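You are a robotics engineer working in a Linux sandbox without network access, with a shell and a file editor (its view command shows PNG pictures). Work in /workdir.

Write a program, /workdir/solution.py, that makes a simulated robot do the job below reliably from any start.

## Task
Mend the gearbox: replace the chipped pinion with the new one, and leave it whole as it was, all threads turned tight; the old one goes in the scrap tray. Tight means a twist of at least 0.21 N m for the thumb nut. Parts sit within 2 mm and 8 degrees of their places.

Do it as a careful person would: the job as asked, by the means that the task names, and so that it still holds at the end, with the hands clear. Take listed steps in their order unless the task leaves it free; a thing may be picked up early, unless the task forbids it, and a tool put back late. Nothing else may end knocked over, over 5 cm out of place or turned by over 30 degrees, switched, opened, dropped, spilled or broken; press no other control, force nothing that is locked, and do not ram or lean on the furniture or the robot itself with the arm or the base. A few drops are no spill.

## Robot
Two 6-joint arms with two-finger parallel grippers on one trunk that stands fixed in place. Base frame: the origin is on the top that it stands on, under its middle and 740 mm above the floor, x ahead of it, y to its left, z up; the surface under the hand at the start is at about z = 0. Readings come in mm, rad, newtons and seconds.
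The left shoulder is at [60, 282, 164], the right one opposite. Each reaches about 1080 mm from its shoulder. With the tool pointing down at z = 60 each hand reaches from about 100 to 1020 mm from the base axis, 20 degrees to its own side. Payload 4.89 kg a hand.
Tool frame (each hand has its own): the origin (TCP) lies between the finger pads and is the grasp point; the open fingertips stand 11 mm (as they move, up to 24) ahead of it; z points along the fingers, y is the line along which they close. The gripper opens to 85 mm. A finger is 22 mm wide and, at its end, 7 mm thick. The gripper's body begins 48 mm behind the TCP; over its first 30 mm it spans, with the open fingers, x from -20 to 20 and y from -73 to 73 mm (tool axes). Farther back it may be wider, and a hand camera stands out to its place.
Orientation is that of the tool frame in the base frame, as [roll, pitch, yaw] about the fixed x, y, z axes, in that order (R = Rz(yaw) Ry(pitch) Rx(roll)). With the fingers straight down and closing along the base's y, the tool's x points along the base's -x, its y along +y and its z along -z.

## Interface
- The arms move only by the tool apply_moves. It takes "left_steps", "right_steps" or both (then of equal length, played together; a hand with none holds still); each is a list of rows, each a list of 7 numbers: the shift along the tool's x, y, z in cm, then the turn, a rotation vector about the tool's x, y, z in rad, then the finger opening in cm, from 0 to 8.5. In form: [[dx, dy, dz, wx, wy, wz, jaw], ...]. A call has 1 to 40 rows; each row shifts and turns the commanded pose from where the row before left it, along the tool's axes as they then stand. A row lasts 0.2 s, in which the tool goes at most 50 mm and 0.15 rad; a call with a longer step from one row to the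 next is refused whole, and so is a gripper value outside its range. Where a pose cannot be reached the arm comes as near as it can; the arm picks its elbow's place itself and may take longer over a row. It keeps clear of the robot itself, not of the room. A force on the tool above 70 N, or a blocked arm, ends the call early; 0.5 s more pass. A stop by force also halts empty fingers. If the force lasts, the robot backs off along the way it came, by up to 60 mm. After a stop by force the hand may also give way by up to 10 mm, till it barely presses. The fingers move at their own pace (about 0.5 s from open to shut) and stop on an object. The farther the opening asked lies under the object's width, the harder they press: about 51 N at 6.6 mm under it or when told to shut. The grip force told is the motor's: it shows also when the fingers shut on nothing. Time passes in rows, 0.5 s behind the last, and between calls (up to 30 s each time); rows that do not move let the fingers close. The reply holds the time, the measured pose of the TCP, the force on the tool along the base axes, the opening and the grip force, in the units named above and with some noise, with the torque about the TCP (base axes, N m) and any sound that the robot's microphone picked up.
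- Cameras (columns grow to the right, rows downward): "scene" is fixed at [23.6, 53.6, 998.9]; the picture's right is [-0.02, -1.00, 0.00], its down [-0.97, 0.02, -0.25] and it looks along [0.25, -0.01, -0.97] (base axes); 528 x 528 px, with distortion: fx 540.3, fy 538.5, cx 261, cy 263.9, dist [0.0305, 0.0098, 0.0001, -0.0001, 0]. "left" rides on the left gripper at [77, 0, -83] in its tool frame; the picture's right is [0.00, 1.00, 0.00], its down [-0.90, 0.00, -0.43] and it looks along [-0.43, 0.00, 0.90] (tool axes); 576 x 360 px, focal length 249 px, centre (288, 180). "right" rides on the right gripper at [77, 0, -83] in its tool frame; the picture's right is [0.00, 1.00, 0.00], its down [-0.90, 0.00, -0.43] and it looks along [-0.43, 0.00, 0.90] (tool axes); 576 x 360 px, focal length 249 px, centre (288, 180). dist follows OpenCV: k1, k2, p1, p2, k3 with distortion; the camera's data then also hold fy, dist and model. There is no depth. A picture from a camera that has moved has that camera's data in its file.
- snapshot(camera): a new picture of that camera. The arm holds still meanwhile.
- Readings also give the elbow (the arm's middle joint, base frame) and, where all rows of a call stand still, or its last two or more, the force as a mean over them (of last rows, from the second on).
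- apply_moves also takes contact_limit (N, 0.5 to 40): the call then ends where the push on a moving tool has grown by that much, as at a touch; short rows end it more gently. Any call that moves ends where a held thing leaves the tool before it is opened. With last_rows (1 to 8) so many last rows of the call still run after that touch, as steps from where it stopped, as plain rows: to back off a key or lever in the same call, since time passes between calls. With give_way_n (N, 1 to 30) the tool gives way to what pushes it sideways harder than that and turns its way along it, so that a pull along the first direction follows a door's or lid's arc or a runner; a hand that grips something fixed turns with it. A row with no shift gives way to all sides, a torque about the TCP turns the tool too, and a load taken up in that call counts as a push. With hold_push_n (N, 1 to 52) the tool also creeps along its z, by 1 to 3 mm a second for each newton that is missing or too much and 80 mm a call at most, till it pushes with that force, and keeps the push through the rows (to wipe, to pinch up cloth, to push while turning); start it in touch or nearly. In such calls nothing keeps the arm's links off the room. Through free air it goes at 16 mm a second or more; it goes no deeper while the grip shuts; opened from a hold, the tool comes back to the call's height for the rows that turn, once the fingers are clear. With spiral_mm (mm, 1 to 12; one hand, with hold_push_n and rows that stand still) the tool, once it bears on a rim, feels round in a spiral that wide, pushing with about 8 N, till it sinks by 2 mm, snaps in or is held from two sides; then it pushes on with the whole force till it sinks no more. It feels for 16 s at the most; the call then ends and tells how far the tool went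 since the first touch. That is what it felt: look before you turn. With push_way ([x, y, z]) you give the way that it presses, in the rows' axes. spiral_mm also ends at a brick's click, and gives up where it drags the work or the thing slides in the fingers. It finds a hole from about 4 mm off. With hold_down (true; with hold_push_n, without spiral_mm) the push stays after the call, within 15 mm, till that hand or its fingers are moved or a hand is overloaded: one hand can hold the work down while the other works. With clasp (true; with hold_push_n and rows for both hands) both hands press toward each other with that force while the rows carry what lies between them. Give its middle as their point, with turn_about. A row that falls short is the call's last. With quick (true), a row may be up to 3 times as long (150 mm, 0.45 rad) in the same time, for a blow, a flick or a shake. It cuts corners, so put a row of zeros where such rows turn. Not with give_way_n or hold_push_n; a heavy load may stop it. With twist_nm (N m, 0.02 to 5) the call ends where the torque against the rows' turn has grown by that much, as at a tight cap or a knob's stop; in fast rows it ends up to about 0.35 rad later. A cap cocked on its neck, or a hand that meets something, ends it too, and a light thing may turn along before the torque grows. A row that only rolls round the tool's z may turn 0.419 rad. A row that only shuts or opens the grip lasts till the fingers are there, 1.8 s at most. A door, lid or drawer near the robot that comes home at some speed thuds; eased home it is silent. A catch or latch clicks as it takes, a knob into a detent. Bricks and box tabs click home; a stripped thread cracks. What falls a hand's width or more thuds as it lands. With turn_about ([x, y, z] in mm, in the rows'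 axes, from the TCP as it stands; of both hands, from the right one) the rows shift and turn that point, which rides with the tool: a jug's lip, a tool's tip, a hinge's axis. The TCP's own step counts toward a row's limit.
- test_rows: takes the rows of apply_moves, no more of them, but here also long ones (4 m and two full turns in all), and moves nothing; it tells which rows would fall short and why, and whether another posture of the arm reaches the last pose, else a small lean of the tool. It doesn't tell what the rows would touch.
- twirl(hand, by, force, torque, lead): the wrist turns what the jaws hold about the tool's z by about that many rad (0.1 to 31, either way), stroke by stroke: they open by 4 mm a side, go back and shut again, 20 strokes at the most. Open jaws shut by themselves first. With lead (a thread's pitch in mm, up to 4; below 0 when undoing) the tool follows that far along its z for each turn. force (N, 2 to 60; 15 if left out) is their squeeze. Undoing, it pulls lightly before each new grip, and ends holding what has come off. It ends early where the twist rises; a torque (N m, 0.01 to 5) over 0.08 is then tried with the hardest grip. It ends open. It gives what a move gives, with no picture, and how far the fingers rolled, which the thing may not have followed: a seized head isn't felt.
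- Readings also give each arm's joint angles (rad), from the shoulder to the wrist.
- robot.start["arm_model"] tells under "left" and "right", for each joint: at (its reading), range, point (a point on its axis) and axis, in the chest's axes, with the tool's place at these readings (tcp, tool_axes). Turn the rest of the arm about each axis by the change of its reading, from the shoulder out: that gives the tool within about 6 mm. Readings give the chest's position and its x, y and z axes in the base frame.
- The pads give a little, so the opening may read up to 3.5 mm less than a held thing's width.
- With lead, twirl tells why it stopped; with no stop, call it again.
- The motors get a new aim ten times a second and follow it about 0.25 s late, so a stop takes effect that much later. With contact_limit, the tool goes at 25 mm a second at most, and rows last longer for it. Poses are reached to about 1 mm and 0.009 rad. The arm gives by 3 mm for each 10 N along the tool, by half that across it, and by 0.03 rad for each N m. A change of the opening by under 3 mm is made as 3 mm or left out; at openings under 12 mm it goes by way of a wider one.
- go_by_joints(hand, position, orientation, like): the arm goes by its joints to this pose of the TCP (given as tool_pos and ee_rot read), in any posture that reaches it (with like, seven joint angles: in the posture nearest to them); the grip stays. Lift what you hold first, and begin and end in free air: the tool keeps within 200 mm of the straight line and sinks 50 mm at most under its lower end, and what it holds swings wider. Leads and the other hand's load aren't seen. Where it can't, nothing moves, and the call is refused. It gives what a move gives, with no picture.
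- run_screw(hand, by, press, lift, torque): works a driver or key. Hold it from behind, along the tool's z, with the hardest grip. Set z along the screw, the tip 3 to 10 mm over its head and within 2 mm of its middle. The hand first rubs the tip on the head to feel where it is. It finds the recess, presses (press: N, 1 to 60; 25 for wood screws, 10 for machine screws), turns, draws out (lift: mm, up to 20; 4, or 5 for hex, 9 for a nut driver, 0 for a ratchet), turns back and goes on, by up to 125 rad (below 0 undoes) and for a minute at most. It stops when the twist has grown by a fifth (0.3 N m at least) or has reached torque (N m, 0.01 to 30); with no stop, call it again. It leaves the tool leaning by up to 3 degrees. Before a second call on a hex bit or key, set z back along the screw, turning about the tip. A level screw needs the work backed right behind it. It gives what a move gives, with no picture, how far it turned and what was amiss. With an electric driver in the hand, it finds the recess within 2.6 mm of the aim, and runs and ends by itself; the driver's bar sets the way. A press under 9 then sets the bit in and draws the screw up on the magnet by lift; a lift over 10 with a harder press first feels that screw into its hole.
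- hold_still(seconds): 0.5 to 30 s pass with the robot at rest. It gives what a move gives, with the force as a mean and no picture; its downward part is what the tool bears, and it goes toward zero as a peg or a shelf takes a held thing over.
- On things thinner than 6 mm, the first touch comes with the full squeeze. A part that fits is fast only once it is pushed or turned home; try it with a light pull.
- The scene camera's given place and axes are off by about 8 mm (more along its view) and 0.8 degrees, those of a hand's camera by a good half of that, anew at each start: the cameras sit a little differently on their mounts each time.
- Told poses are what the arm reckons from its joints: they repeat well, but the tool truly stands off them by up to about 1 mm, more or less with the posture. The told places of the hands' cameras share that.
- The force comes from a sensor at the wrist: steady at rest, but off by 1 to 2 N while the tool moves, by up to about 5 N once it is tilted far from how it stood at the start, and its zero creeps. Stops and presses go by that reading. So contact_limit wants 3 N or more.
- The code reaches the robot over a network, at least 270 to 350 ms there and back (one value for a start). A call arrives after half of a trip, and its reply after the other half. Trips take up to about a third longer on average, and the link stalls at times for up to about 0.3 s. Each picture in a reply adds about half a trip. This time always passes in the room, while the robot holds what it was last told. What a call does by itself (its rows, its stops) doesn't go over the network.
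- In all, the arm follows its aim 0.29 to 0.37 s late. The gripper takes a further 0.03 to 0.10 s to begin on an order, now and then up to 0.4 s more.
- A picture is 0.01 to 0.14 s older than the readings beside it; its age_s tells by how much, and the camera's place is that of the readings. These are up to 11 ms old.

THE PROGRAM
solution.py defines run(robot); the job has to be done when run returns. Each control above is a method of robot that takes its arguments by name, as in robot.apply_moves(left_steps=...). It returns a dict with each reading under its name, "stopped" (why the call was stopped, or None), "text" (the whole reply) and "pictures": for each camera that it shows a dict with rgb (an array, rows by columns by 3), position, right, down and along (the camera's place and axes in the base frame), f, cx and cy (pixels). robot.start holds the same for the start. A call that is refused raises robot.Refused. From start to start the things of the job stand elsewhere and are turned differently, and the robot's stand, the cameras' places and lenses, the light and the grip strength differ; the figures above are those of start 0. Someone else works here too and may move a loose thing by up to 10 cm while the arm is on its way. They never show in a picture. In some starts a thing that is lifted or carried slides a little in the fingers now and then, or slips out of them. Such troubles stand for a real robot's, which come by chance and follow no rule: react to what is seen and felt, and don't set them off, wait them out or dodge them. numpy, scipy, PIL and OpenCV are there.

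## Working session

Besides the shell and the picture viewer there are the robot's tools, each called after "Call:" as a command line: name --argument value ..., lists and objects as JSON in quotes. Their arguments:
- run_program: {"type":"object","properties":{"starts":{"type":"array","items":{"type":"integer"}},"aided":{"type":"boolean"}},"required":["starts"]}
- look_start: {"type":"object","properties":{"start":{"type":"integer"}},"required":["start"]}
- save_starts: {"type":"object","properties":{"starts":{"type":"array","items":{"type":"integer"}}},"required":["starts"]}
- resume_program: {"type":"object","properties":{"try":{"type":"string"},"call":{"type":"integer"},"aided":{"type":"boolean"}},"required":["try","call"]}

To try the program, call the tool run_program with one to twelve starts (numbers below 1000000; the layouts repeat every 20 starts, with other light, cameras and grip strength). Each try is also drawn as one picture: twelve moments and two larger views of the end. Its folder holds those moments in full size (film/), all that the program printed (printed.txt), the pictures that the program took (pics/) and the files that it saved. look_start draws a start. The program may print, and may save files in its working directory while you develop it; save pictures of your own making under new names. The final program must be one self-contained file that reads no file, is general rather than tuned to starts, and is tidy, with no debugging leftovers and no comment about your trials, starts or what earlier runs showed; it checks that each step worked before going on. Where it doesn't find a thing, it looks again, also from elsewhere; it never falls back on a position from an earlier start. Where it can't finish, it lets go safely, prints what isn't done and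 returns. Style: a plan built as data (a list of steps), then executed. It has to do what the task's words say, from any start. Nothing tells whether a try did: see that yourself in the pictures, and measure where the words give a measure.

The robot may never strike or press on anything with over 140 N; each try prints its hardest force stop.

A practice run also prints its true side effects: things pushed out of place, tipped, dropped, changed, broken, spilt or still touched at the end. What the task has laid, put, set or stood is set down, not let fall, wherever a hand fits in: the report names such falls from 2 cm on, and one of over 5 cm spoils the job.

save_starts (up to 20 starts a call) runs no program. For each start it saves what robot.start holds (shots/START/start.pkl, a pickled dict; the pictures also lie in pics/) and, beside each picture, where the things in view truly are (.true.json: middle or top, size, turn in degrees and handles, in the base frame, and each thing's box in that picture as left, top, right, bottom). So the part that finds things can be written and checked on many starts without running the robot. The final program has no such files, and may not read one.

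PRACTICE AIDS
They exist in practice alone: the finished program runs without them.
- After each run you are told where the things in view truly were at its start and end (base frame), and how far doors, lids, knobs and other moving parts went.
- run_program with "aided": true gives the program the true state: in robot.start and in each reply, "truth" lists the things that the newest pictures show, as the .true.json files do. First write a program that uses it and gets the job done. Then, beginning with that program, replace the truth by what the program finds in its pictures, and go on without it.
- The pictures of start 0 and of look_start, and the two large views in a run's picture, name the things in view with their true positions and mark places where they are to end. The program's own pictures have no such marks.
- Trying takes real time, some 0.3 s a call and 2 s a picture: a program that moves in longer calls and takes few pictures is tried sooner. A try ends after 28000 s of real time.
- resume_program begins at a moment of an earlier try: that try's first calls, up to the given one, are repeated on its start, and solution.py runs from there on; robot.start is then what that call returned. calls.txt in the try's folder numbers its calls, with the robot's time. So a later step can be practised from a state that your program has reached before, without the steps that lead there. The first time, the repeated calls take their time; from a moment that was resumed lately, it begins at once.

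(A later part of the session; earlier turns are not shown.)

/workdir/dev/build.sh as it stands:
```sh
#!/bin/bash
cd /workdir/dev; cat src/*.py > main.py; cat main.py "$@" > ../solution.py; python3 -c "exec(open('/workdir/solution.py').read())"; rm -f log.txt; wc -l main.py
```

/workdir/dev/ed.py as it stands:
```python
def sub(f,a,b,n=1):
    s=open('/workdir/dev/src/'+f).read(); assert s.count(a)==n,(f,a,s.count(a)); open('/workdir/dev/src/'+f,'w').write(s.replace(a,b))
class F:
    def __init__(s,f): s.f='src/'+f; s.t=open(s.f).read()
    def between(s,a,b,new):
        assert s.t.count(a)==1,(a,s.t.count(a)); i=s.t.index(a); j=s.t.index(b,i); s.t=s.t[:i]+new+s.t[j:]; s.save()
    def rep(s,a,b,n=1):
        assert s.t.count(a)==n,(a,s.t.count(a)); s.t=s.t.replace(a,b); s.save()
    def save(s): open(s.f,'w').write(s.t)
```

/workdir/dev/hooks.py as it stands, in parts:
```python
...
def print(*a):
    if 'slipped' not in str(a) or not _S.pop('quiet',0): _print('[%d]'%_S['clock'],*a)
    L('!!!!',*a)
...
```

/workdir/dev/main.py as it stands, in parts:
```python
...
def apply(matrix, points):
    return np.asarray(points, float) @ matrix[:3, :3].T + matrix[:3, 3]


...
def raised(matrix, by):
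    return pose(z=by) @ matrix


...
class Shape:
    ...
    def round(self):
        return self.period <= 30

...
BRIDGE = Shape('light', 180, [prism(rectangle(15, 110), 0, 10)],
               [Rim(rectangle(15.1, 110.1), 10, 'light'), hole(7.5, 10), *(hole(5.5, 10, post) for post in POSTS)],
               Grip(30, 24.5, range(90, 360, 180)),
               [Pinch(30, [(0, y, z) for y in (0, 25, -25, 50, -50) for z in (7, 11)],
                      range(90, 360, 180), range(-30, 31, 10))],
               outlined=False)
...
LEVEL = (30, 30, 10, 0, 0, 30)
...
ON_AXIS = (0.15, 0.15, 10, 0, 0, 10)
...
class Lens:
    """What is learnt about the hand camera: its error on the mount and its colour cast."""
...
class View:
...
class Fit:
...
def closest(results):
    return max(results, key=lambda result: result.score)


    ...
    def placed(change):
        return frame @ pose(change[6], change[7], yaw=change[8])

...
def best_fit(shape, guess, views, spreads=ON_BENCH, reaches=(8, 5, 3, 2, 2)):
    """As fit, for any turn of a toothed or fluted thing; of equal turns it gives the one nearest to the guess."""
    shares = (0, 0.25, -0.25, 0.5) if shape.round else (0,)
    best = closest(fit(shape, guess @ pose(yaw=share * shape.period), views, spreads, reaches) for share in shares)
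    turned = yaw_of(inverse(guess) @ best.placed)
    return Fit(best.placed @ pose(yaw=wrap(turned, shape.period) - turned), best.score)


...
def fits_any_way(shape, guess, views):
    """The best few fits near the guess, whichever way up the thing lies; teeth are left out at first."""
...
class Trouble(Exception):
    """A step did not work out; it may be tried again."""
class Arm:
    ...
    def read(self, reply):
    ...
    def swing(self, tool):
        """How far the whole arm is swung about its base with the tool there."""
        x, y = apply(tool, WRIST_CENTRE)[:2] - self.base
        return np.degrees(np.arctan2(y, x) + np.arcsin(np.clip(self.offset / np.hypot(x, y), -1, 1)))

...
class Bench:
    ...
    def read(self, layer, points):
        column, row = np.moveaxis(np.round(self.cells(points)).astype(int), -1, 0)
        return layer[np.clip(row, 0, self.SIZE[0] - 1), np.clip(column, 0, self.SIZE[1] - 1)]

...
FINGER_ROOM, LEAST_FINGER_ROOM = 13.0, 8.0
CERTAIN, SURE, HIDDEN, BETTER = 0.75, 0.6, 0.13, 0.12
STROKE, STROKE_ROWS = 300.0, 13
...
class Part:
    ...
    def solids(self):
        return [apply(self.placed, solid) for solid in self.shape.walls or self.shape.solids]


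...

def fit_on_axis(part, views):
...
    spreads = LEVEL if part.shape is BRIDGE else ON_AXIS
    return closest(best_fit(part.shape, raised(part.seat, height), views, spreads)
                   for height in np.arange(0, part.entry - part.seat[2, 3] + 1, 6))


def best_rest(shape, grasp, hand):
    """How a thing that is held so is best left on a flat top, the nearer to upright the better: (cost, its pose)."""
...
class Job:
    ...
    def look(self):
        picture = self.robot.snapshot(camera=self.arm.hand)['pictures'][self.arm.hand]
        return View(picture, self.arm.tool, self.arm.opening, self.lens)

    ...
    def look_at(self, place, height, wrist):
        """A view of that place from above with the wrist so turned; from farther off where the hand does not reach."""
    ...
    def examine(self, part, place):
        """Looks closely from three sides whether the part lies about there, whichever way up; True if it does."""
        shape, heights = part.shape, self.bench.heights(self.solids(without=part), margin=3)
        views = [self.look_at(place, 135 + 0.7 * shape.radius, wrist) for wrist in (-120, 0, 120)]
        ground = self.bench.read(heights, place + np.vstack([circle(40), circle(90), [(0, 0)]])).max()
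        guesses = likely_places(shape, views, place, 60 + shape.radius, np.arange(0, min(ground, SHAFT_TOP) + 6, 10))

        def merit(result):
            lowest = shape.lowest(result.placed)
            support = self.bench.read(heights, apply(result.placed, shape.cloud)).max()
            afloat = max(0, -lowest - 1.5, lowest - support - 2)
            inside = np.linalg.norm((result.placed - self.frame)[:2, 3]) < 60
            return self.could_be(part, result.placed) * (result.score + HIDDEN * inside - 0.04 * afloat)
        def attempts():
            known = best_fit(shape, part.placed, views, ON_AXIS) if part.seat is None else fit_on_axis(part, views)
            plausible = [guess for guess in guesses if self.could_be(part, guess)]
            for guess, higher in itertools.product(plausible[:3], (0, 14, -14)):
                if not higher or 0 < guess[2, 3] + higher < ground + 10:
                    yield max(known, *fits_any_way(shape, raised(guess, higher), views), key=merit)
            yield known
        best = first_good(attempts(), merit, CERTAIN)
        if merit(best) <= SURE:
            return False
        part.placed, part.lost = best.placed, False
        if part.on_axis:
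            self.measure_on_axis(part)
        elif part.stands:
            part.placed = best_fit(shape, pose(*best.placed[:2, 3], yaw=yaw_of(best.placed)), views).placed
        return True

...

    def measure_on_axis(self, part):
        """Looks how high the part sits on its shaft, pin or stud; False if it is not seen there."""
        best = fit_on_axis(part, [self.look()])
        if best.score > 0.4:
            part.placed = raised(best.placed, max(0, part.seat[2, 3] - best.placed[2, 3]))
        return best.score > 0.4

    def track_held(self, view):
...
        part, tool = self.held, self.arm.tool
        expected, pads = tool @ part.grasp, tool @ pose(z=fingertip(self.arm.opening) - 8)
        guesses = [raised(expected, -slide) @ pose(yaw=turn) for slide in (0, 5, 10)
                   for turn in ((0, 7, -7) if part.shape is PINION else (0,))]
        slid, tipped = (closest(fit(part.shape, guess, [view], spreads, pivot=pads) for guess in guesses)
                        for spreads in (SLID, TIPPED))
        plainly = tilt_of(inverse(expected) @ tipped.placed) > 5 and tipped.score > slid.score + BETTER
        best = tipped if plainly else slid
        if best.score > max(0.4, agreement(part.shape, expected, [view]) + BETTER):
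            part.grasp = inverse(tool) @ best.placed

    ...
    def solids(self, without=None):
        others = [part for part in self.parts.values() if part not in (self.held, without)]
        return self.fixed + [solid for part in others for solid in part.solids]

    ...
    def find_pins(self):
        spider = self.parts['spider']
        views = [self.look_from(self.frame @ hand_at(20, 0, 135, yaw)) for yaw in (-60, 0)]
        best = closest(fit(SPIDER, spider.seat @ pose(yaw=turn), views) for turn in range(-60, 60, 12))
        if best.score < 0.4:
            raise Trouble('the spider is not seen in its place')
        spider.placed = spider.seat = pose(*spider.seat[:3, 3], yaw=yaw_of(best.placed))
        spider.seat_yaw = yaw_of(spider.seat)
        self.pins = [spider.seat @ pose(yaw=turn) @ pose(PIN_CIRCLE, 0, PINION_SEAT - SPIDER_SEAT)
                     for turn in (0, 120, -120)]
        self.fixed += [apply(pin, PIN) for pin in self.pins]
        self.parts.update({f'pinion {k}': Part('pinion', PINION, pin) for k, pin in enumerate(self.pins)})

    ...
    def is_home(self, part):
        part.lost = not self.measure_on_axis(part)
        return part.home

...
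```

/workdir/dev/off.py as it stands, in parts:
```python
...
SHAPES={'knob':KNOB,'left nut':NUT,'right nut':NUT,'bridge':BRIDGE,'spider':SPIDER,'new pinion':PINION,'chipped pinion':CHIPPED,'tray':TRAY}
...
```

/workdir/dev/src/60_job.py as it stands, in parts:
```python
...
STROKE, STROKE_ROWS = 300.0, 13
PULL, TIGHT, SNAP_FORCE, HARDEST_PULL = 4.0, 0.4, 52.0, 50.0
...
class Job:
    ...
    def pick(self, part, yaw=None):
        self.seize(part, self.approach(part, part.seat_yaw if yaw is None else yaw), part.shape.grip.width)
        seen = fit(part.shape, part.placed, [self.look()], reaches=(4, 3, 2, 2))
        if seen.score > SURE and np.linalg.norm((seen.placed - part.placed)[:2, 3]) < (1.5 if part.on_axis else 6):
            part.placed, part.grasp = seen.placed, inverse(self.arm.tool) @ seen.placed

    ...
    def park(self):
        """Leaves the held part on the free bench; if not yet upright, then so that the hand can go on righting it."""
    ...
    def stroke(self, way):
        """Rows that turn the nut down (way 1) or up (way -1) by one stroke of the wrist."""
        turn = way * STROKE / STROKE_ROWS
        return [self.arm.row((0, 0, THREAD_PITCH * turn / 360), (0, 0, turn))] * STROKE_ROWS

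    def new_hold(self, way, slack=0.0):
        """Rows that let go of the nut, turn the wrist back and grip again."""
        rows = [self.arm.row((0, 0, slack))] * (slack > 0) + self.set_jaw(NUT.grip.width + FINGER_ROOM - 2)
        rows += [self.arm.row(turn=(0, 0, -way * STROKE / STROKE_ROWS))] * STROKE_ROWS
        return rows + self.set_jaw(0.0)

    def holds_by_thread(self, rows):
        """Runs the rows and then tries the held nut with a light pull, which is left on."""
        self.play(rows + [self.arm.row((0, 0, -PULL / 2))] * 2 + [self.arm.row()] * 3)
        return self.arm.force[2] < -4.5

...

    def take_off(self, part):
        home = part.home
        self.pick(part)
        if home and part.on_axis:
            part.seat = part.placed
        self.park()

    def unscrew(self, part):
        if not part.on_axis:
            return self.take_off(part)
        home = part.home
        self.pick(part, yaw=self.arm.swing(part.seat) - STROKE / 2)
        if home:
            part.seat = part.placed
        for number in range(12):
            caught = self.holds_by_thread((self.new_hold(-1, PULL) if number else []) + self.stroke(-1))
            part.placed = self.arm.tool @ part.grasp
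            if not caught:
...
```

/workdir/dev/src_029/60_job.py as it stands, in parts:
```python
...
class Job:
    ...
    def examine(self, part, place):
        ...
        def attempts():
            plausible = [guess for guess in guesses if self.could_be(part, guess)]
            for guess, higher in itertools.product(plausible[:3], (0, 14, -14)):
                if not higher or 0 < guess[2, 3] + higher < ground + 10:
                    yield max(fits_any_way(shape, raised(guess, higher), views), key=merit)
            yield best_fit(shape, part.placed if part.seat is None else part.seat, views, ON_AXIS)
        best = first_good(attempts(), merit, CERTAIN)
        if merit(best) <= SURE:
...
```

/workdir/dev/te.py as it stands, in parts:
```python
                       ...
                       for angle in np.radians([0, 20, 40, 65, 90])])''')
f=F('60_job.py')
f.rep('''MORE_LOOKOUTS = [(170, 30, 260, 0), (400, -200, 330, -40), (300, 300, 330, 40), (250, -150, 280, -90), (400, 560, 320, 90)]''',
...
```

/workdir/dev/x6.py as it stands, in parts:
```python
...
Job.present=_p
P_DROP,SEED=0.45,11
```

```bash
cd /workdir/runs; for s in 1 6 17; do echo "=== $s"; grep -n "DROPPED\|= examine\|= measure\|!!!!\|STEP\|= seize" 038_start$s/log.txt | cut -c1-230 | sed -n 4,26p; done
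```

```text
=== 1
20:STEP pull the knob off t32
24:    = seize knob None (200.1 119.7 80.0 y-0.0 t0.0) mid [200.1 119.7  94. ] grasp (-0.0 0.1 -25.9 y0.2 t0.3) score None TRUE [200.0, 120.0, 94.0] y-90.0 t0
30:DROPPED knob (200.2 119.2 80.0 y-0.0 t0.0)
31:!!!! Could not pull the knob off: the knob has slipped out of the fingers.
41:    = measure_on_axis knob True (199.9 119.3 80.3 y-0.4 t0.0) mid [199.9 119.3  94.3]  score 0.89 TRUE [200.0, 120.0, 94.0] y-90.0 t0
42:    = examine knob True (199.9 119.3 80.3 y-0.4 t0.0) mid [199.9 119.3  94.3]  score 0.89 TRUE [200.0, 120.0, 94.0] y-90.0 t0
46:    = seize knob None (199.9 119.3 80.3 y-0.4 t0.0) mid [199.9 119.3  94.3] grasp (0.1 -0.4 -26.1 y-0.6 t0.4) score None TRUE [200.0, 120.0, 94.0] y-90.0 t0
57:STEP undo the left nut t96
61:    = seize left nut None (200.2 214.7 76.0 y-0.0 t0.0) mid [200.2 214.7  86.5] grasp (0.4 0.3 -26.2 y173.0 t0.1) score None TRUE [200.0, 215.0, 87.0] y-90.0 t0
69:DROPPED left nut (199.8 214.9 76.8 y-60.4 t0.1)
70:!!!! Could not undo the left nut: the left nut has slipped out of the fingers.
80:    = measure_on_axis left nut True (199.9 214.9 77.1 y-1.0 t0.0) mid [199.9 214.9  87.6]  score 1.0 TRUE [200.0, 215.0, 88.0] y-151.0 t0
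81:    = examine left nut True (199.9 214.9 77.1 y-1.0 t0.0) mid [199.9 214.9  87.6]  score 1.0 TRUE [200.0, 215.0, 88.0] y-151.0 t0
85:    = seize left nut None (199.9 214.9 77.1 y-1.0 t0.0) mid [199.9 214.9  87.6] grasp (0.4 -0.3 -26.1 y-0.8 t0.2) score None TRUE [200.0, 215.0, 88.0] y-151.0 t0
91:DROPPED left nut (199.9 214.9 77.1 y-0.7 t0.0)
92:!!!! Could not undo the left nut: the left nut has slipped out of the fingers.
102:    = measure_on_axis left nut True (200.0 214.9 77.2 y-0.6 t0.0) mid [200.  214.9  87.7]  score 1.0 TRUE [200.0, 215.0, 88.0] y-151.0 t0
103:    = examine left nut True (200.0 214.9 77.2 y-0.6 t0.0) mid [200.  214.9  87.7]  score 1.0 TRUE [200.0, 215.0, 88.0] y-151.0 t0
107:    = seize left nut None (200.0 214.9 77.2 y-0.6 t0.0) mid [200.  214.9  87.7] grasp (0.1 -0.4 -25.4 y-0.6 t0.2) score None TRUE [200.0, 215.0, 88.0] y-151.0 t0
111:!!!! Could not undo the left nut: the left nut has slipped out of the fingers.
121:    = measure_on_axis left nut True (199.8 214.9 77.2 y-0.8 t0.0) mid [199.8 214.9  87.7]  score 0.97 TRUE [200.0, 215.0, 88.0] y-152.0 t0
122:    = examine left nut True (199.8 214.9 77.2 y-0.8 t0.0) mid [199.8 214.9  87.7]  score 0.97 TRUE [200.0, 215.0, 88.0] y-152.0 t0
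126:    = seize left nut None (199.8 214.9 77.2 y-0.8 t0.0) mid [199.8 214.9  87.7] grasp (-0.3 -0.0 -25.6 y-0.8 t0.2) score None TRUE [200.0, 215.0, 88.0] y-152.0 t0
=== 6
20:STEP pull the knob off t35
24:    = seize knob None (299.3 119.6 80.0 y-0.0 t0.0) mid [299.3 119.6  94. ] grasp (-0.6 0.0 -25.7 y-0.1 t0.1) score None TRUE [300.0, 120.0, 94.0] y-90.0 t0
35:STEP undo the left nut t63
39:    = seize left nut None (299.4 214.6 76.0 y-0.0 t0.0) mid [299.4 214.6  86.5] grasp (-0.2 0.2 -26.0 y165.6 t0.1) score None TRUE [300.0, 215.0, 87.0] y-90.0 t0
57:STEP undo the right nut t144
62:    = seize right nut None (299.2 24.6 76.0 y-0.0 t0.0) mid [299.2  24.6  86.5] grasp (-0.1 0.5 -25.7 y-168.2 t0.1) score None TRUE [300.0, 25.0, 87.0] y-90.0 t0
70:DROPPED right nut (299.8 25.2 77.0 y-59.6 t0.5)
71:!!!! Could not undo the right nut: the right nut has slipped out of the fingers.
81:    = measure_on_axis right nut True (299.6 25.1 76.0 y0.5 t0.0) mid [299.6  25.1  86.5]  score 1.0 TRUE [300.0, 25.0, 88.0] y-149.0 t0
82:    = examine right nut True (299.6 25.1 76.0 y0.5 t0.0) mid [299.6  25.1  86.5]  score 1.0 TRUE [300.0, 25.0, 88.0] y-149.0 t0
86:    = seize right nut None (299.6 25.1 76.0 y0.5 t0.0) mid [299.6  25.1  86.5] grasp (0.2 0.2 -26.2 y0.7 t0.4) score None TRUE [300.0, 25.0, 88.0] y-149.0 t0
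92:DROPPED right nut (299.5 25.0 76.0 y0.8 t0.0)
93:!!!! Could not undo the right nut: the right nut has slipped out of the fingers.
103:    = measure_on_axis right nut True (299.6 25.1 76.1 y-0.4 t0.0) mid [299.6  25.1  86.6]  score 0.99 TRUE [300.0, 25.0, 88.0] y-149.0 t0
104:    = examine right nut True (299.6 25.1 76.1 y-0.4 t0.0) mid [299.6  25.1  86.6]  score 0.99 TRUE [300.0, 25.0, 88.0] y-149.0 t0
108:    = seize right nut None (299.6 25.1 76.1 y-0.4 t0.0) mid [299.6  25.1  86.6] grasp (0.0 0.1 -26.4 y-0.4 t0.1) score None TRUE [300.0, 25.0, 88.0] y-149.0 t0
114:!!!! Could not undo the right nut: the right nut has slipped out of the fingers.
124:    = measure_on_axis right nut True (299.6 25.1 76.0 y0.3 t0.0) mid [299.6  25.1  86.5]  score 1.0 TRUE [300.0, 25.0, 88.0] y-149.0 t0
125:    = examine right nut True (299.6 25.1 76.0 y0.3 t0.0) mid [299.6  25.1  86.5]  score 1.0 TRUE [300.0, 25.0, 88.0] y-149.0 t0
129:    = seize right nut None (299.6 25.1 76.0 y0.3 t0.0) mid [299.6  25.1  86.5] grasp (-0.3 0.0 -25.8 y0.4 t0.2) score None TRUE [300.0, 25.0, 88.0] y-149.0 t0
134:!!!! Could not undo the right nut: the right nut has slipped out of the fingers.
144:    = measure_on_axis right nut True (299.6 25.1 76.0 y0.7 t0.0) mid [299.6  25.1  86.5]  score 0.97 TRUE [300.0, 25.0, 88.0] y-149.0 t0
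145:    = examine right nut True (299.6 25.1 76.0 y0.7 t0.0) mid [299.6  25.1  86.5]  score 0.97 TRUE [300.0, 25.0, 88.0] y-149.0 t0
=== 17
20:STEP pull the knob off t33
24:    = seize knob None (249.1 70.3 80.0 y-0.0 t0.0) mid [249.1  70.3  94. ] grasp (-0.5 0.1 -26.5 y-0.1 t0.1) score None TRUE [250.0, 70.0, 94.0] y-90.0 t0
35:STEP undo the left nut t59
39:    = seize left nut None (249.1 165.3 76.0 y-0.0 t0.0) mid [249.1 165.3  86.5] grasp (0.3 -0.3 -25.8 y178.3 t0.1) score None TRUE [250.0, 165.0, 87.0] y-90.0 t0
51:DROPPED left nut (249.6 165.6 82.2 y-59.5 t0.1)
52:!!!! Could not undo the left nut: the left nut has slipped out of the fingers.
62:    = measure_on_axis left nut True (249.2 164.9 81.8 y1.2 t0.0) mid [249.2 164.9  92.3]  score 1.0 TRUE [250.0, 165.0, 92.0] y-29.0 t0
63:    = examine left nut True (249.2 164.9 81.8 y1.2 t0.0) mid [249.2 164.9  92.3]  score 1.0 TRUE [250.0, 165.0, 92.0] y-29.0 t0
67:    = seize left nut None (249.2 164.9 81.8 y1.2 t0.0) mid [249.2 164.9  92.3] grasp (0.2 -0.1 -26.2 y1.1 t0.0) score None TRUE [250.0, 165.0, 92.0] y-29.0 t0
73:DROPPED left nut (248.5 165.3 81.8 y0.1 t0.0)
74:!!!! Could not undo the left nut: the left nut has slipped out of the fingers.
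84:    = measure_on_axis left nut True (249.0 164.9 81.8 y0.6 t0.0) mid [249.  164.9  92.3]  score 1.0 TRUE [250.0, 165.0, 92.0] y-29.0 t0
85:    = examine left nut True (249.0 164.9 81.8 y0.6 t0.0) mid [249.  164.9  92.3]  score 1.0 TRUE [250.0, 165.0, 92.0] y-29.0 t0
89:    = seize left nut None (249.0 164.9 81.8 y0.6 t0.0) mid [249.  164.9  92.3] grasp (0.6 0.1 -26.1 y0.8 t0.5) score None TRUE [250.0, 165.0, 92.0] y-29.0 t0
94:!!!! Could not undo the left nut: the left nut has slipped out of the fingers.
104:    = measure_on_axis left nut True (249.0 164.9 82.0 y0.1 t0.0) mid [249.  164.9  92.5]  score 1.0 TRUE [250.0, 165.0, 92.0] y-30.0 t0
105:    = examine left nut True (249.0 164.9 82.0 y0.1 t0.0) mid [249.  164.9  92.5]  score 1.0 TRUE [250.0, 165.0, 92.0] y-30.0 t0
109:    = seize left nut None (249.0 164.9 82.0 y0.1 t0.0) mid [249.  164.9  92.5] grasp (-0.0 0.0 -26.1 y0.4 t0.2) score None TRUE [250.0, 165.0, 92.0] y-30.0 t0
114:!!!! Could not undo the left nut: the left nut has slipped out of the fingers.
124:    = measure_on_axis left nut True (248.9 164.9 81.6 y-0.0 t0.0) mid [248.9 164.9  92.1]  score 1.0 TRUE [250.0, 165.0, 92.0] y-30.0 t0
125:    = examine left nut True (248.9 164.9 81.6 y-0.0 t0.0) mid [248.9 164.9  92.1]  score 1.0 TRUE [250.0, 165.0, 92.0] y-30.0 t0
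129:    = seize left nut None (248.9 164.9 81.6 y-0.0 t0.0) mid [248.9 164.9  92.1] grasp (0.4 0.0 -26.4 y0.1 t0.1) score None TRUE [250.0, 165.0, 92.0] y-30.0 t0
134:!!!! Could not undo the left nut: the left nut has slipped out of the fingers.
```

```bash
cd /workdir/dev; python3 - <<'E'
from ed import *
f=F('60_job.py')
f.rep("""    def take_off(self, part):
        home = part.home
        self.pick(part)
        if home and part.on_axis:
            part.seat = part.placed
        self.park()

    def unscrew(self, part):
        if not part.on_axis:
            return self.take_off(part)
        home = part.home
        self.pick(part, yaw=self.arm.swing(part.seat) - STROKE / 2)
        if home:
            part.seat = part.placed
        for number in range(12):
            caught = self.holds_by_thread((self.new_hold(-1, PULL) if number else []) + self.stroke(-1))
""","""    def take_hold(self, part, yaw=None):
        \"\"\"Grips the part; if it is home, the place that it is seen at is noted as its seat.\"\"\"
        home = part.home
        self.pick(part, yaw)
        if home and part.on_axis:
            part.seat = part.placed

    def take_off(self, part):
        self.take_hold(part)
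        self.park()

    def unscrew(self, part):
        self.take_hold(part, yaw=self.arm.swing(part.seat) - STROKE / 2)
        for number in range(12):
            rows = (self.new_hold(-1, PULL) if number else []) + self.stroke(-1)
            caught = part.on_axis and self.holds_by_thread(rows)
""")
E
cd ../runs; for s in 2 11 0 8; do echo "=== $s"; grep -n "DROPPED\|= examine\|!!!! [dC].*[^s].$\|STEP\|= seize" 038_start$s/log.txt | awk '/DROPPED/{p=3} p>0{print; p--} /!!!!/{print}' | cut -c1-215 | sed 's/mid \[[^]]*\]//; s/grasp ([^)]*)//'; done
```

```text
=== 2
90:DROPPED bridge (248.7 70.0 66.0 y0.1 t0.0)
102:    = examine bridge True (248.4 70.3 67.4 y0.1 t0.0)   score 0.84 TRUE [250.0, 70.0, 71.0] y-90.0 t0
106:    = seize bridge None (248.4 70.3 67.4 y0.1 t0.0)   score None TRUE [250.0, 70.0, 71.0] y-90.0 t0
133:DROPPED spider (248.4 70.7 66.9 y-0.3 t0.1)
145:    = examine spider True (248.9 70.6 44.0 y0.2 t0.0)   score 0.77 TRUE [260.0, 70.0, 54.0] y-90.0 t0
149:    = seize spider None (248.9 70.6 44.0 y0.2 t0.0)   score None TRUE [260.0, 70.0, 54.0] y-90.0 t0
173:DROPPED chipped pinion (230.1 37.7 16.0 y-10.0 t0.0)
186:    = examine chipped pinion True (228.8 38.7 31.5 y-50.1 t172.0)   score 0.52 TRUE [231.0, 38.0, 30.0] y-109.0 t0
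187:!!!! drag chipped pinion
187:!!!! drag chipped pinion
199:!!!! drag chipped pinion
200:!!!! Could not put the chipped pinion in the scrap tray: the hand does not get at the chipped pinion.
263:DROPPED spider (248.7 70.6 100.1 y-0.5 t0.3)
275:    = examine spider True (249.0 70.6 44.0 y-0.1 t0.0)   score 0.8 TRUE [260.0, 70.0, 54.0] y-90.0 t0
279:    = seize spider None (249.0 70.6 44.0 y-0.1 t0.0)   score None TRUE [260.0, 70.0, 54.0] y-90.0 t0
404:DROPPED knob (249.6 70.4 95.8 y0.1 t0.1)
416:    = examine knob True (249.1 70.3 81.0 y3.0 t0.0)   score 0.99 TRUE [250.0, 70.0, 95.0] y-87.0 t0
420:    = seize knob None (249.1 70.3 81.0 y3.0 t0.0)   score None TRUE [250.0, 70.0, 95.0] y-87.0 t0
426:DROPPED knob (248.9 69.9 81.0 y3.3 t0.0)
438:    = examine knob True (249.1 70.2 80.3 y2.8 t0.0)   score 0.96 TRUE [250.0, 70.0, 95.0] y-87.0 t0
442:    = seize knob None (249.1 70.2 80.3 y2.8 t0.0)   score None TRUE [250.0, 70.0, 95.0] y-87.0 t0
=== 11
52:DROPPED left nut (249.3 165.0 88.5 y-60.1 t0.3)
64:    = examine left nut True (250.3 164.3 82.3 y0.8 t0.0)   score 1.0 TRUE [250.0, 165.0, 93.0] y-149.0 t0
68:    = seize left nut None (250.3 164.3 82.3 y0.8 t0.0)   score None TRUE [250.0, 165.0, 93.0] y-149.0 t0
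132:DROPPED spider (249.3 69.5 63.0 y-0.3 t0.0)
144:    = examine spider True (249.6 69.2 45.0 y-0.0 t0.0)   score 0.88 TRUE [259.0, 70.0, 54.0] y-90.0 t0
148:    = seize spider None (249.6 69.2 45.0 y-0.0 t0.0)   score None TRUE [259.0, 70.0, 54.0] y-90.0 t0
173:DROPPED chipped pinion (231.3 37.3 19.8 y9.9 t0.0)
188:    = examine chipped pinion True (231.2 37.1 16.0 y10.4 t0.0)   score 0.41 TRUE [231.0, 38.0, 30.0] y-110.0 t0
192:    = seize chipped pinion None (231.2 37.1 16.0 y10.4 t0.0)   score None TRUE [231.0, 38.0, 30.0] y-110.0 t0
243:DROPPED new pinion (230.9 36.6 61.3 y70.0 t0.4)
255:    = examine new pinion True (231.3 37.0 16.4 y9.5 t0.0)   score 0.59 TRUE [231.0, 38.0, 30.0] y170.0 t0
259:    = seize new pinion None (231.3 37.0 16.4 y9.5 t0.0)   score None TRUE [231.0, 38.0, 30.0] y170.0 t0
302:DROPPED bridge (250.4 68.9 98.7 y-0.0 t0.1)
314:    = examine bridge True (249.9 69.5 66.5 y-0.3 t0.0)   score 0.92 TRUE [250.0, 70.0, 71.0] y-90.0 t0
318:    = seize bridge None (249.9 69.5 66.5 y-0.3 t0.0)   score None TRUE [250.0, 70.0, 71.0] y-90.0 t0
325:DROPPED bridge (250.3 70.5 91.9 y-0.1 t0.2)
337:    = examine bridge True (249.8 69.2 66.3 y0.3 t0.0)   score 0.93 TRUE [250.0, 70.0, 71.0] y-90.0 t0
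341:    = seize bridge None (249.8 69.2 66.3 y0.3 t0.0)   score None TRUE [250.0, 70.0, 71.0] y-90.0 t0
368:DROPPED left nut (250.8 163.9 95.5 y121.7 t0.1)
380:    = examine left nut True (250.2 164.3 82.3 y3.5 t0.0)   score 0.99 TRUE [250.0, 165.0, 93.0] y-26.0 t0
384:    = seize left nut None (250.2 164.3 82.3 y3.5 t0.0)   score None TRUE [250.0, 165.0, 93.0] y-26.0 t0
=== 0
52:DROPPED left nut (300.5 213.9 88.7 y-59.4 t0.3)
64:    = examine left nut True (300.8 214.8 82.9 y0.4 t0.0)   score 0.89 TRUE [300.0, 215.0, 93.0] y-150.0 t0
68:    = seize left nut None (300.8 214.8 82.9 y0.4 t0.0)   score None TRUE [300.0, 215.0, 93.0] y-150.0 t0
97:DROPPED right nut (300.0 24.9 95.9 y-59.8 t0.3)
109:    = examine right nut True (300.3 25.1 81.5 y1.2 t0.0)   score 0.99 TRUE [300.0, 25.0, 93.0] y-147.0 t0
113:    = seize right nut None (300.3 25.1 81.5 y1.2 t0.0)   score None TRUE [300.0, 25.0, 93.0] y-147.0 t0
172:DROPPED chipped pinion (281.6 87.6 16.0 y-10.0 t0.0)
187:    = examine chipped pinion True (281.7 87.6 16.0 y-9.8 t0.0)   score 0.49 TRUE [282.0, 87.0, 30.0] y-110.0 t0
191:    = seize chipped pinion None (281.7 87.6 16.0 y-9.8 t0.0)   score None TRUE [282.0, 87.0, 30.0] y-110.0 t0
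253:DROPPED bridge (300.8 120.4 97.4 y-0.2 t0.0)
265:    = examine bridge True (300.4 119.8 66.4 y0.2 t0.0)   score 0.94 TRUE [300.0, 120.0, 71.0] y-90.0 t0
269:    = seize bridge None (300.4 119.8 66.4 y0.2 t0.0)   score None TRUE [300.0, 120.0, 71.0] y-90.0 t0
275:DROPPED bridge (300.8 119.5 66.4 y0.1 t0.0)
287:    = examine bridge True (301.1 120.1 66.4 y0.0 t0.0)   score 0.93 TRUE [301.0, 120.0, 71.0] y-90.0 t0
291:    = seize bridge None (301.1 120.1 66.4 y0.0 t0.0)   score None TRUE [301.0, 120.0, 71.0] y-90.0 t0
359:DROPPED right nut (300.7 24.0 94.6 y107.9 t0.4)
371:    = examine right nut True (300.3 25.2 82.1 y-13.1 t0.0)   score 0.91 TRUE [300.0, 25.0, 93.0] y-44.0 t0
375:    = seize right nut None (300.3 25.2 82.1 y-13.1 t0.0)   score None TRUE [300.0, 25.0, 93.0] y-44.0 t0
=== 8
52:DROPPED left nut (250.0 164.5 89.7 y-59.4 t0.3)
64:    = examine left nut True (250.4 164.7 82.5 y-1.9 t0.0)   score 0.81 TRUE [250.0, 165.0, 93.0] y-153.0 t0
68:    = seize left nut None (250.4 164.7 82.5 y-1.9 t0.0)   score None TRUE [250.0, 165.0, 93.0] y-153.0 t0
96:DROPPED right nut (249.7 -26.6 89.2 y-59.7 t0.6)
108:    = examine right nut True (250.7 -25.6 82.4 y-6.7 t0.0)   score 0.64 TRUE [250.0, -25.0, 93.0] y-156.0 t0
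112:    = seize right nut None (250.7 -25.6 82.4 y-6.7 t0.0)   score None TRUE [250.0, -25.0, 93.0] y-156.0 t0
133:DROPPED bridge (251.1 69.8 66.0 y-0.1 t0.0)
145:    = examine bridge True (250.8 69.9 66.8 y-0.1 t0.0)   score 0.94 TRUE [251.0, 70.0, 71.0] y-90.0 t0
149:    = seize bridge None (250.8 69.9 66.8 y-0.1 t0.0)   score None TRUE [251.0, 70.0, 71.0] y-90.0 t0
175:DROPPED spider (250.1 69.7 44.0 y-0.2 t0.0)
187:    = examine spider True (250.1 69.7 45.4 y0.0 t0.0)   score 0.87 TRUE [259.0, 70.0, 54.0] y-90.0 t0
191:    = seize spider None (250.1 69.7 45.4 y0.0 t0.0)   score None TRUE [259.0, 70.0, 54.0] y-90.0 t0
272:DROPPED bridge (251.2 69.6 94.2 y-0.2 t0.2)
284:    = examine bridge True (249.8 70.0 66.4 y-0.3 t0.0)   score 0.93 TRUE [250.0, 70.0, 71.0] y-90.0 t0
288:    = seize bridge None (249.8 70.0 66.4 y-0.3 t0.0)   score None TRUE [250.0, 70.0, 71.0] y-90.0 t0
294:DROPPED bridge (250.5 69.4 66.4 y-0.2 t0.0)
306:    = examine bridge True (250.2 69.9 66.7 y-0.2 t0.0)   score 0.93 TRUE [250.0, 70.0, 71.0] y-90.0 t0
310:    = seize bridge None (250.2 69.9 66.7 y-0.2 t0.0)   score None TRUE [250.0, 70.0, 71.0] y-90.0 t0
337:DROPPED left nut (250.9 165.0 92.8 y120.8 t0.2)
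349:    = examine left nut True (250.5 164.7 82.3 y3.4 t0.0)   score 0.83 TRUE [250.0, 165.0, 93.0] y-28.0 t0
353:    = seize left nut None (250.5 164.7 82.3 y3.4 t0.0)   score None TRUE [250.0, 165.0, 93.0] y-28.0 t0
400:DROPPED right nut (250.8 -25.4 99.4 y84.3 t0.4)
410:    = examine right nut False (251.4 -25.0 0.0 y0.0 t0.0)   score 0.05 TRUE [309.0, 66.0, 48.0] y-156.0 t114
419:    = examine right nut True (318.0 63.1 52.4 y39.7 t116.8)   score 0.79 TRUE [309.0, 66.0, 48.0] y-156.0 t114
```

```bash
cd /workdir/dev; ./build.sh >/dev/null; cat > t42.py <<'E'
exec(open('/workdir/dev/off.py').read())
from multiprocessing import Pool
NAMES={'knob':'drive knob','left nut':'thumb nut','right nut':'thumb nut','bridge':'bearing bridge','spider':'pin spider','new pinion':'pinion','chipped pinion':'chipped pinion'}
def cases(run):
    looks=[]; out=[]
    for l in open(f'/workdir/runs/{run}/log.txt'):
        m=re.match(r'  #(\d+) look (\w+)',l)
        if m and m[2] in('look_from','look_at'): looks.append(int(m[1]))
        m=re.match(r'    = examine (.*?) (True|False) \((.*?)\).*score (\S+)',l)
        if m and m[1] in NAMES: out.append((run,looks[-3:],m[1],m[2],m[3],m[4]))
    return out
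def load(run,n):
    d=pickle.load(open(f'/workdir/runs/{run}/v{n:03d}.pkl','rb')); return d,View(dict(d['pic'],rgb=cv2.imdecode(d['jpg'],1)),d['tool'],d['w'],Lens(d['mount'],d['balance']))
def one(c):
    run,ns,name,ok,res,score=c; D,views=zip(*(load(run,n) for n in ns)); d=D[-1]; seat=d['parts'][name][1]
    if seat is None or np.linalg.norm(views[0].tool[:2,3]-seat[:2,3])>110: return
    S=SHAPES[name]; entry={'knob':92,'bridge':92,'spider':92}.get(name,90 if 'nut' in name else 56)
    k=fit_on_axis(Part(name,S,seat,seat,entry),views)
    T=[t for x in D for t in x['truth'] or [] if t['name']==NAMES[name] and 'centre' in t]
    c0=apply(seat,[0,0,0]); t=min(T,key=lambda t:np.linalg.norm(np.array(t['centre'][:2])-c0[:2]),default=None)
    off=None if t is None else round(float(np.linalg.norm(np.array(t['centre'][:2])-c0[:2])))
    return name,run,ns[0],round(k.score,2),round(k.placed[2,3]-seat[2,3]),'| true off',off,t and t['tilt'],t and round(t['centre'][2]-seat[2,3]-S.height/2),'| was',ok,res.split()[-1],score
if __name__=='__main__':
    runs=[r[14:] for p in ('021','022','024','026','030','038') for r in sorted(glob.glob(f'/workdir/runs/{p}_start*'))]
    C=[c for r in runs for c in cases(r)]; print(len(C))
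    with Pool(2) as p: R=[r for r in p.map(one,C,4) if r]
    for r in sorted(R,key=lambda r:(r[0].split()[-1],-r[3])):
        if r[3]>.25 and r[3]<.8 or (r[6] is not None and r[6]<4 and r[3]<.8) or (r[3]>=.8 and (r[6] is None or r[6]>(11 if r[0]=='spider' else 3) or r[7]>5)): print(*r)
E
export OMP_NUM_THREADS=1 OPENBLAS_NUM_THREADS=1; time python3 t42.py
```

```text
486
bridge 026_start2 267 0.79 0 | true off 1 0 0 | was True t0.0 0.85
bridge 038_start2 77 0.79 0 | true off 1 0 0 | was True t0.0 0.84
bridge 038_start17 192 0.77 0 | true off 1 0 0 | was True t0.0 0.84
bridge 038_start17 213 0.77 0 | true off 1 0 0 | was True t0.0 0.83
bridge 038_start17 234 0.77 0 | true off 1 0 0 | was True t0.0 0.83
bridge 038_start6 186 0.77 0 | true off 1 0 0 | was True t0.0 0.81
bridge 038_start6 222 0.77 0 | true off 1 0 0 | was True t0.0 0.82
bridge 038_start6 240 0.77 0 | true off 2 0 0 | was True t0.0 0.83
bridge 038_start17 256 0.76 0 | true off 1 0 0 | was True t0.0 0.83
bridge 038_start6 168 0.76 1 | true off 2 0 0 | was True t0.0 0.83
bridge 038_start1 225 0.75 0 | true off 1 0 0 | was True t0.0 0.84
bridge 038_start17 171 0.75 0 | true off 2 0 0 | was True t0.0 0.82
bridge 038_start6 204 0.75 0 | true off 1 0 0 | was True t0.0 0.8
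bridge 038_start1 261 0.74 0 | true off 1 0 0 | was True t0.0 0.84
bridge 038_start1 189 0.73 0 | true off 1 0 0 | was True t0.0 0.82
bridge 038_start1 207 0.73 0 | true off 1 0 0 | was True t0.0 0.84
bridge 038_start1 243 0.73 0 | true off 1 0 0 | was True t0.0 0.84
bridge 026_start2 252 0.68 0 | true off 2 0 0 | was True t0.0 0.79
new pinion 038_start4 185 0.65 0 | true off 1 0 0 | was True t0.0 0.64
new pinion 038_start4 166 0.63 0 | true off 1 0 0 | was True t0.0 0.62
new pinion 038_start11 208 0.61 0 | true off 1 0 0 | was True t0.0 0.59
chipped pinion 038_start4 128 0.59 0 | true off 1 0 0 | was True t0.0 0.54
chipped pinion 038_start0 148 0.58 -1 | true off 1 0 0 | was True t0.0 0.49
chipped pinion 038_start14 150 0.55 -1 | true off 0 0 0 | was True t0.0 0.47
chipped pinion 022_start23 134 0.54 -1 | true off 1 0 0 | was False t0.0 0.55
chipped pinion 022_start23 167 0.54 0 | true off 1 0 0 | was False t0.0 0.43
chipped pinion 022_start23 220 0.54 0 | true off 1 0 0 | was False t0.0 0.54
chipped pinion 022_start23 238 0.54 0 | true off 1 0 0 | was False t0.0 0.47
chipped pinion 022_start23 281 0.54 0 | true off 1 0 0 | was False t0.0 0.43
chipped pinion 022_start23 107 0.53 0 | true off 1 0 0 | was False t0.0 0.54
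chipped pinion 038_start11 149 0.52 -1 | true off 1 0 0 | was True t0.0 0.41
chipped pinion 038_start11 170 0.52 0 | true off 1 0 0 | was True t0.0 0.48
chipped pinion 038_start2 163 0.51 -1 | true off 1 0 0 | was True t175.4 0.52
chipped pinion 038_start2 177 0.51 0 | true off 1 0 0 | was True t0.0 0.44
chipped pinion 038_start2 149 0.5 0 | true off 1 0 0 | was True t172.0 0.52
real	1m35.198s
user	3m6.142s
sys	0m1.612s
```

```bash
cd /workdir/dev; python3 - <<'E'
from ed import *
f=F('60_job.py')
f.rep('''def fit_on_axis(part, views):
    """The best fit of the part at any height on its shaft, pin or stud."""
    spreads = LEVEL if part.shape is BRIDGE else ON_AXIS
    return closest(best_fit(part.shape, raised(part.seat, height), views, spreads)
                   for height in np.arange(0, part.entry - part.seat[2, 3] + 1, 6))


''','')
f.rep("""        shape, heights = part.shape, self.bench.heights(self.solids(without=part), margin=3)
        views = [self.look_at(place, 135 + 0.7 * shape.radius, wrist) for wrist in (-120, 0, 120)]
""","""        views = [self.look_at(place, 135 + 0.7 * part.shape.radius, wrist) for wrist in (-120, 0, 120)]
        if part.seat is not None and self.measure_on_axis(part, views):
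            return True
        shape, heights = part.shape, self.bench.heights(self.solids(without=part), margin=3)
""")
f.rep("""            known = best_fit(shape, part.placed, views, ON_AXIS) if part.seat is None else fit_on_axis(part, views)
""","")
f.rep("""                    yield max(known, *fits_any_way(shape, raised(guess, higher), views), key=merit)
            yield known
""","""                    yield max(fits_any_way(shape, raised(guess, higher), views), key=merit)
            yield best_fit(shape, part.placed, views, ON_AXIS)
""")
f.rep("""        if part.on_axis:
            self.measure_on_axis(part)
        elif part.stands:
""","""        if part.stands:
""")
f.rep("""    def measure_on_axis(self, part):
        \"\"\"Looks how high the part sits on its shaft, pin or stud; False if it is not seen there.\"\"\"
        best = fit_on_axis(part, [self.look()])
        if best.score > 0.4:
            part.placed = raised(best.placed, max(0, part.seat[2, 3] - best.placed[2, 3]))
        return best.score > 0.4
""","""    def measure_on_axis(self, part, views):
        \"\"\"Finds how high the part sits on its shaft, pin or stud; False if it is not seen there.\"\"\"
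        spreads = LEVEL if part.shape is BRIDGE else ON_AXIS
        best = closest(best_fit(part.shape, raised(part.seat, height), views, spreads)
                       for height in np.arange(0, part.entry - part.seat[2, 3] + 1, 6))
        if best.score > LIKELY:
            part.placed, part.lost = raised(best.placed, max(0, part.seat[2, 3] - best.placed[2, 3])), False
        return best.score > LIKELY
""")
f.rep("part.lost = not self.measure_on_axis(part)","part.lost = not self.measure_on_axis(part, [self.look()])")
f.rep("CERTAIN, SURE, HIDDEN, BETTER = 0.75, 0.6, 0.13, 0.12","CERTAIN, SURE, LIKELY, HIDDEN, BETTER = 0.75, 0.6, 0.4, 0.13, 0.12")
f.rep("if best.score > max(0.4, agreement","if best.score > max(LIKELY, agreement")
f.rep("        if best.score < 0.4:\n            raise Trouble('the spider","        if best.score < LIKELY:\n            raise Trouble('the spider")
E
./build.sh; python3 t40.py; python3 unused.py; awk 'length>120' main.py; sed -i 's/P_DROP,SEED=0.45,11/P_DROP,SEED=0.45,11/' x6.py; diff -r src_029 src; ./build.sh hooks.py x6.py
```

```text
1543 main.py
[34, 38, 42] [249.5 121.  148.7] True 249.8 120.3 80.2 y-0.1 t0.0 on axis True score 1.00 0.9s
   seat fit 249.8 120.3 80.2 y-0.1 t0.0 0.9964912280701754
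[64, 67, 71] [253.8 138.2 149. ] True 250.1 120.5 80.3 y8.5 t0.0 on axis True score 0.99 0.9s
   seat fit 250.1 120.5 80.3 y8.5 t0.0 0.9933333333333333
[92, 95, 99] [283.1 167.8 149. ] False 283.1 167.8 0.0 y0.0 t0.0 on axis False score 0.09 8.5s
   seat fit 249.8 120.3 85.2 y9.0 t0.0 0.2125
[106, 110, 113] [217.   57.8 148.9] True 248.7 119.9 92.8 y9.8 t0.0 on axis True score 0.77 0.9s
   seat fit 249.8 120.3 88.3 y-7.3 t0.0 0.15204678362573099
['numpy', '__post_init__', 'run']
diff -r src_029/10_geometry.py src/10_geometry.py
9d8
< from contextlib import suppress
diff -r src_029/20_shapes.py src/20_shapes.py
69a70,75
>     @property
>     def flip(self):
>         """The half turn that stands it on its head and leaves its widest part in place."""
>         heights = self.corners[np.linalg.norm(self.corners[:, :2], axis=1) > 0.9 * self.radius, 2]
>         return pose(z=heights.min() + heights.max(), about_x=180)
> 
diff -r src_029/30_vision.py src/30_vision.py
12c12,13
< IN_HAND = (0.1, 0.1, 8, 0, 3, 10)
---
> SLID = (0.1, 0.1, 8, 0, 0, 10)
> TIPPED = (0.1, 0.1, 8, 0, 3, 10)
279c280,281
<     return [best_fit(shape, result.placed, views, ANY_WAY, (3, 2, 2)) for result in results]
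---
>     guesses = [result.placed for result in results] + [results[0].placed @ shape.flip] * shape.round
>     return [best_fit(shape, placed, views, ANY_WAY, (3, 2, 2)) for placed in guesses]
diff -r src_029/60_job.py src/60_job.py
11c11
< CERTAIN, SURE, HIDDEN = 0.75, 0.6, 0.13
---
> CERTAIN, SURE, LIKELY, HIDDEN, BETTER = 0.75, 0.6, 0.4, 0.13, 0.12
149a150,152
>         views = [self.look_at(place, 135 + 0.7 * part.shape.radius, wrist) for wrist in (-120, 0, 120)]
>         if part.seat is not None and self.measure_on_axis(part, views):
>             return True
151d153
<         views = [self.look_at(place, 135 + 0.7 * shape.radius, wrist) for wrist in (-120, 0, 120)]
167c169
<             yield best_fit(shape, part.placed if part.seat is None else part.seat, views, ON_AXIS)
---
>             yield best_fit(shape, part.placed, views, ON_AXIS)
172,174c174
<         if part.on_axis:
<             self.measure_on_axis(part)
<         elif part.stands:
---
>         if part.stands:
210,212c210,211
<     def measure_on_axis(self, part):
<         """Looks how high the part sits on its shaft, pin or stud; False if it is not seen there."""
<         view = self.look()
---
>     def measure_on_axis(self, part, views):
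>         """Finds how high the part sits on its shaft, pin or stud; False if it is not seen there."""
214c213
<         best = closest(best_fit(part.shape, raised(part.seat, height), [view], spreads)
---
>         best = closest(best_fit(part.shape, raised(part.seat, height), views, spreads)
216,218c215,217
<         if best.score > 0.4:
<             part.placed = raised(best.placed, max(0, part.seat[2, 3] - best.placed[2, 3]))
<         return best.score > 0.4
---
>         if best.score > LIKELY:
>             part.placed, part.lost = raised(best.placed, max(0, part.seat[2, 3] - best.placed[2, 3])), False
>         return best.score > LIKELY
221c220
<         """Follows the held part where it has slid in the fingers."""
---
>         """Follows the held part where it has slid in the fingers, or has plainly tipped between the pads."""
226,227c225,229
<         best = closest(fit(part.shape, guess, [view], IN_HAND, pivot=pads) for guess in guesses)
<         if best.score > max(0.4, agreement(part.shape, expected, [view]) + 0.12):
---
>         slid, tipped = (closest(fit(part.shape, guess, [view], spreads, pivot=pads) for guess in guesses)
>                         for spreads in (SLID, TIPPED))
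>         plainly = tilt_of(inverse(expected) @ tipped.placed) > 5 and tipped.score > slid.score + BETTER
>         best = tipped if plainly else slid
>         if best.score > max(LIKELY, agreement(part.shape, expected, [view]) + BETTER):
555c557,558
<     def take_off(self, part):
---
>     def take_hold(self, part, yaw=None):
>         """Grips the part; if it is home, the place that it is seen at is noted as its seat."""
557c560
<         self.pick(part)
---
>         self.pick(part, yaw)
559a563,565
> 
>     def take_off(self, part):
>         self.take_hold(part)
563,568c569
<         if not part.on_axis:
<             return self.take_off(part)
<         home = part.home
<         self.pick(part, yaw=self.arm.swing(part.seat) - STROKE / 2)
<         if home:
<             part.seat = part.placed
---
>         self.take_hold(part, yaw=self.arm.swing(part.seat) - STROKE / 2)
570c571,572
<             caught = self.holds_by_thread((self.new_hold(-1, PULL) if number else []) + self.stroke(-1))
---
>             rows = (self.new_hold(-1, PULL) if number else []) + self.stroke(-1)
>             caught = part.on_axis and self.holds_by_thread(rows)
585c587
<         if best.score < 0.4:
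---
>         if best.score < LIKELY:
654c656
<         part.lost = not self.measure_on_axis(part)
---
>         part.lost = not self.measure_on_axis(part, [self.look()])
701c703
<             with suppress(Trouble):
---
>             try:
702a705,706
>             except Trouble as trouble:
>                 print(f'Could not put the part aside: {trouble}.')
751c755
< TRIES = 4
---
> TRIES = 6
1543 main.py
```

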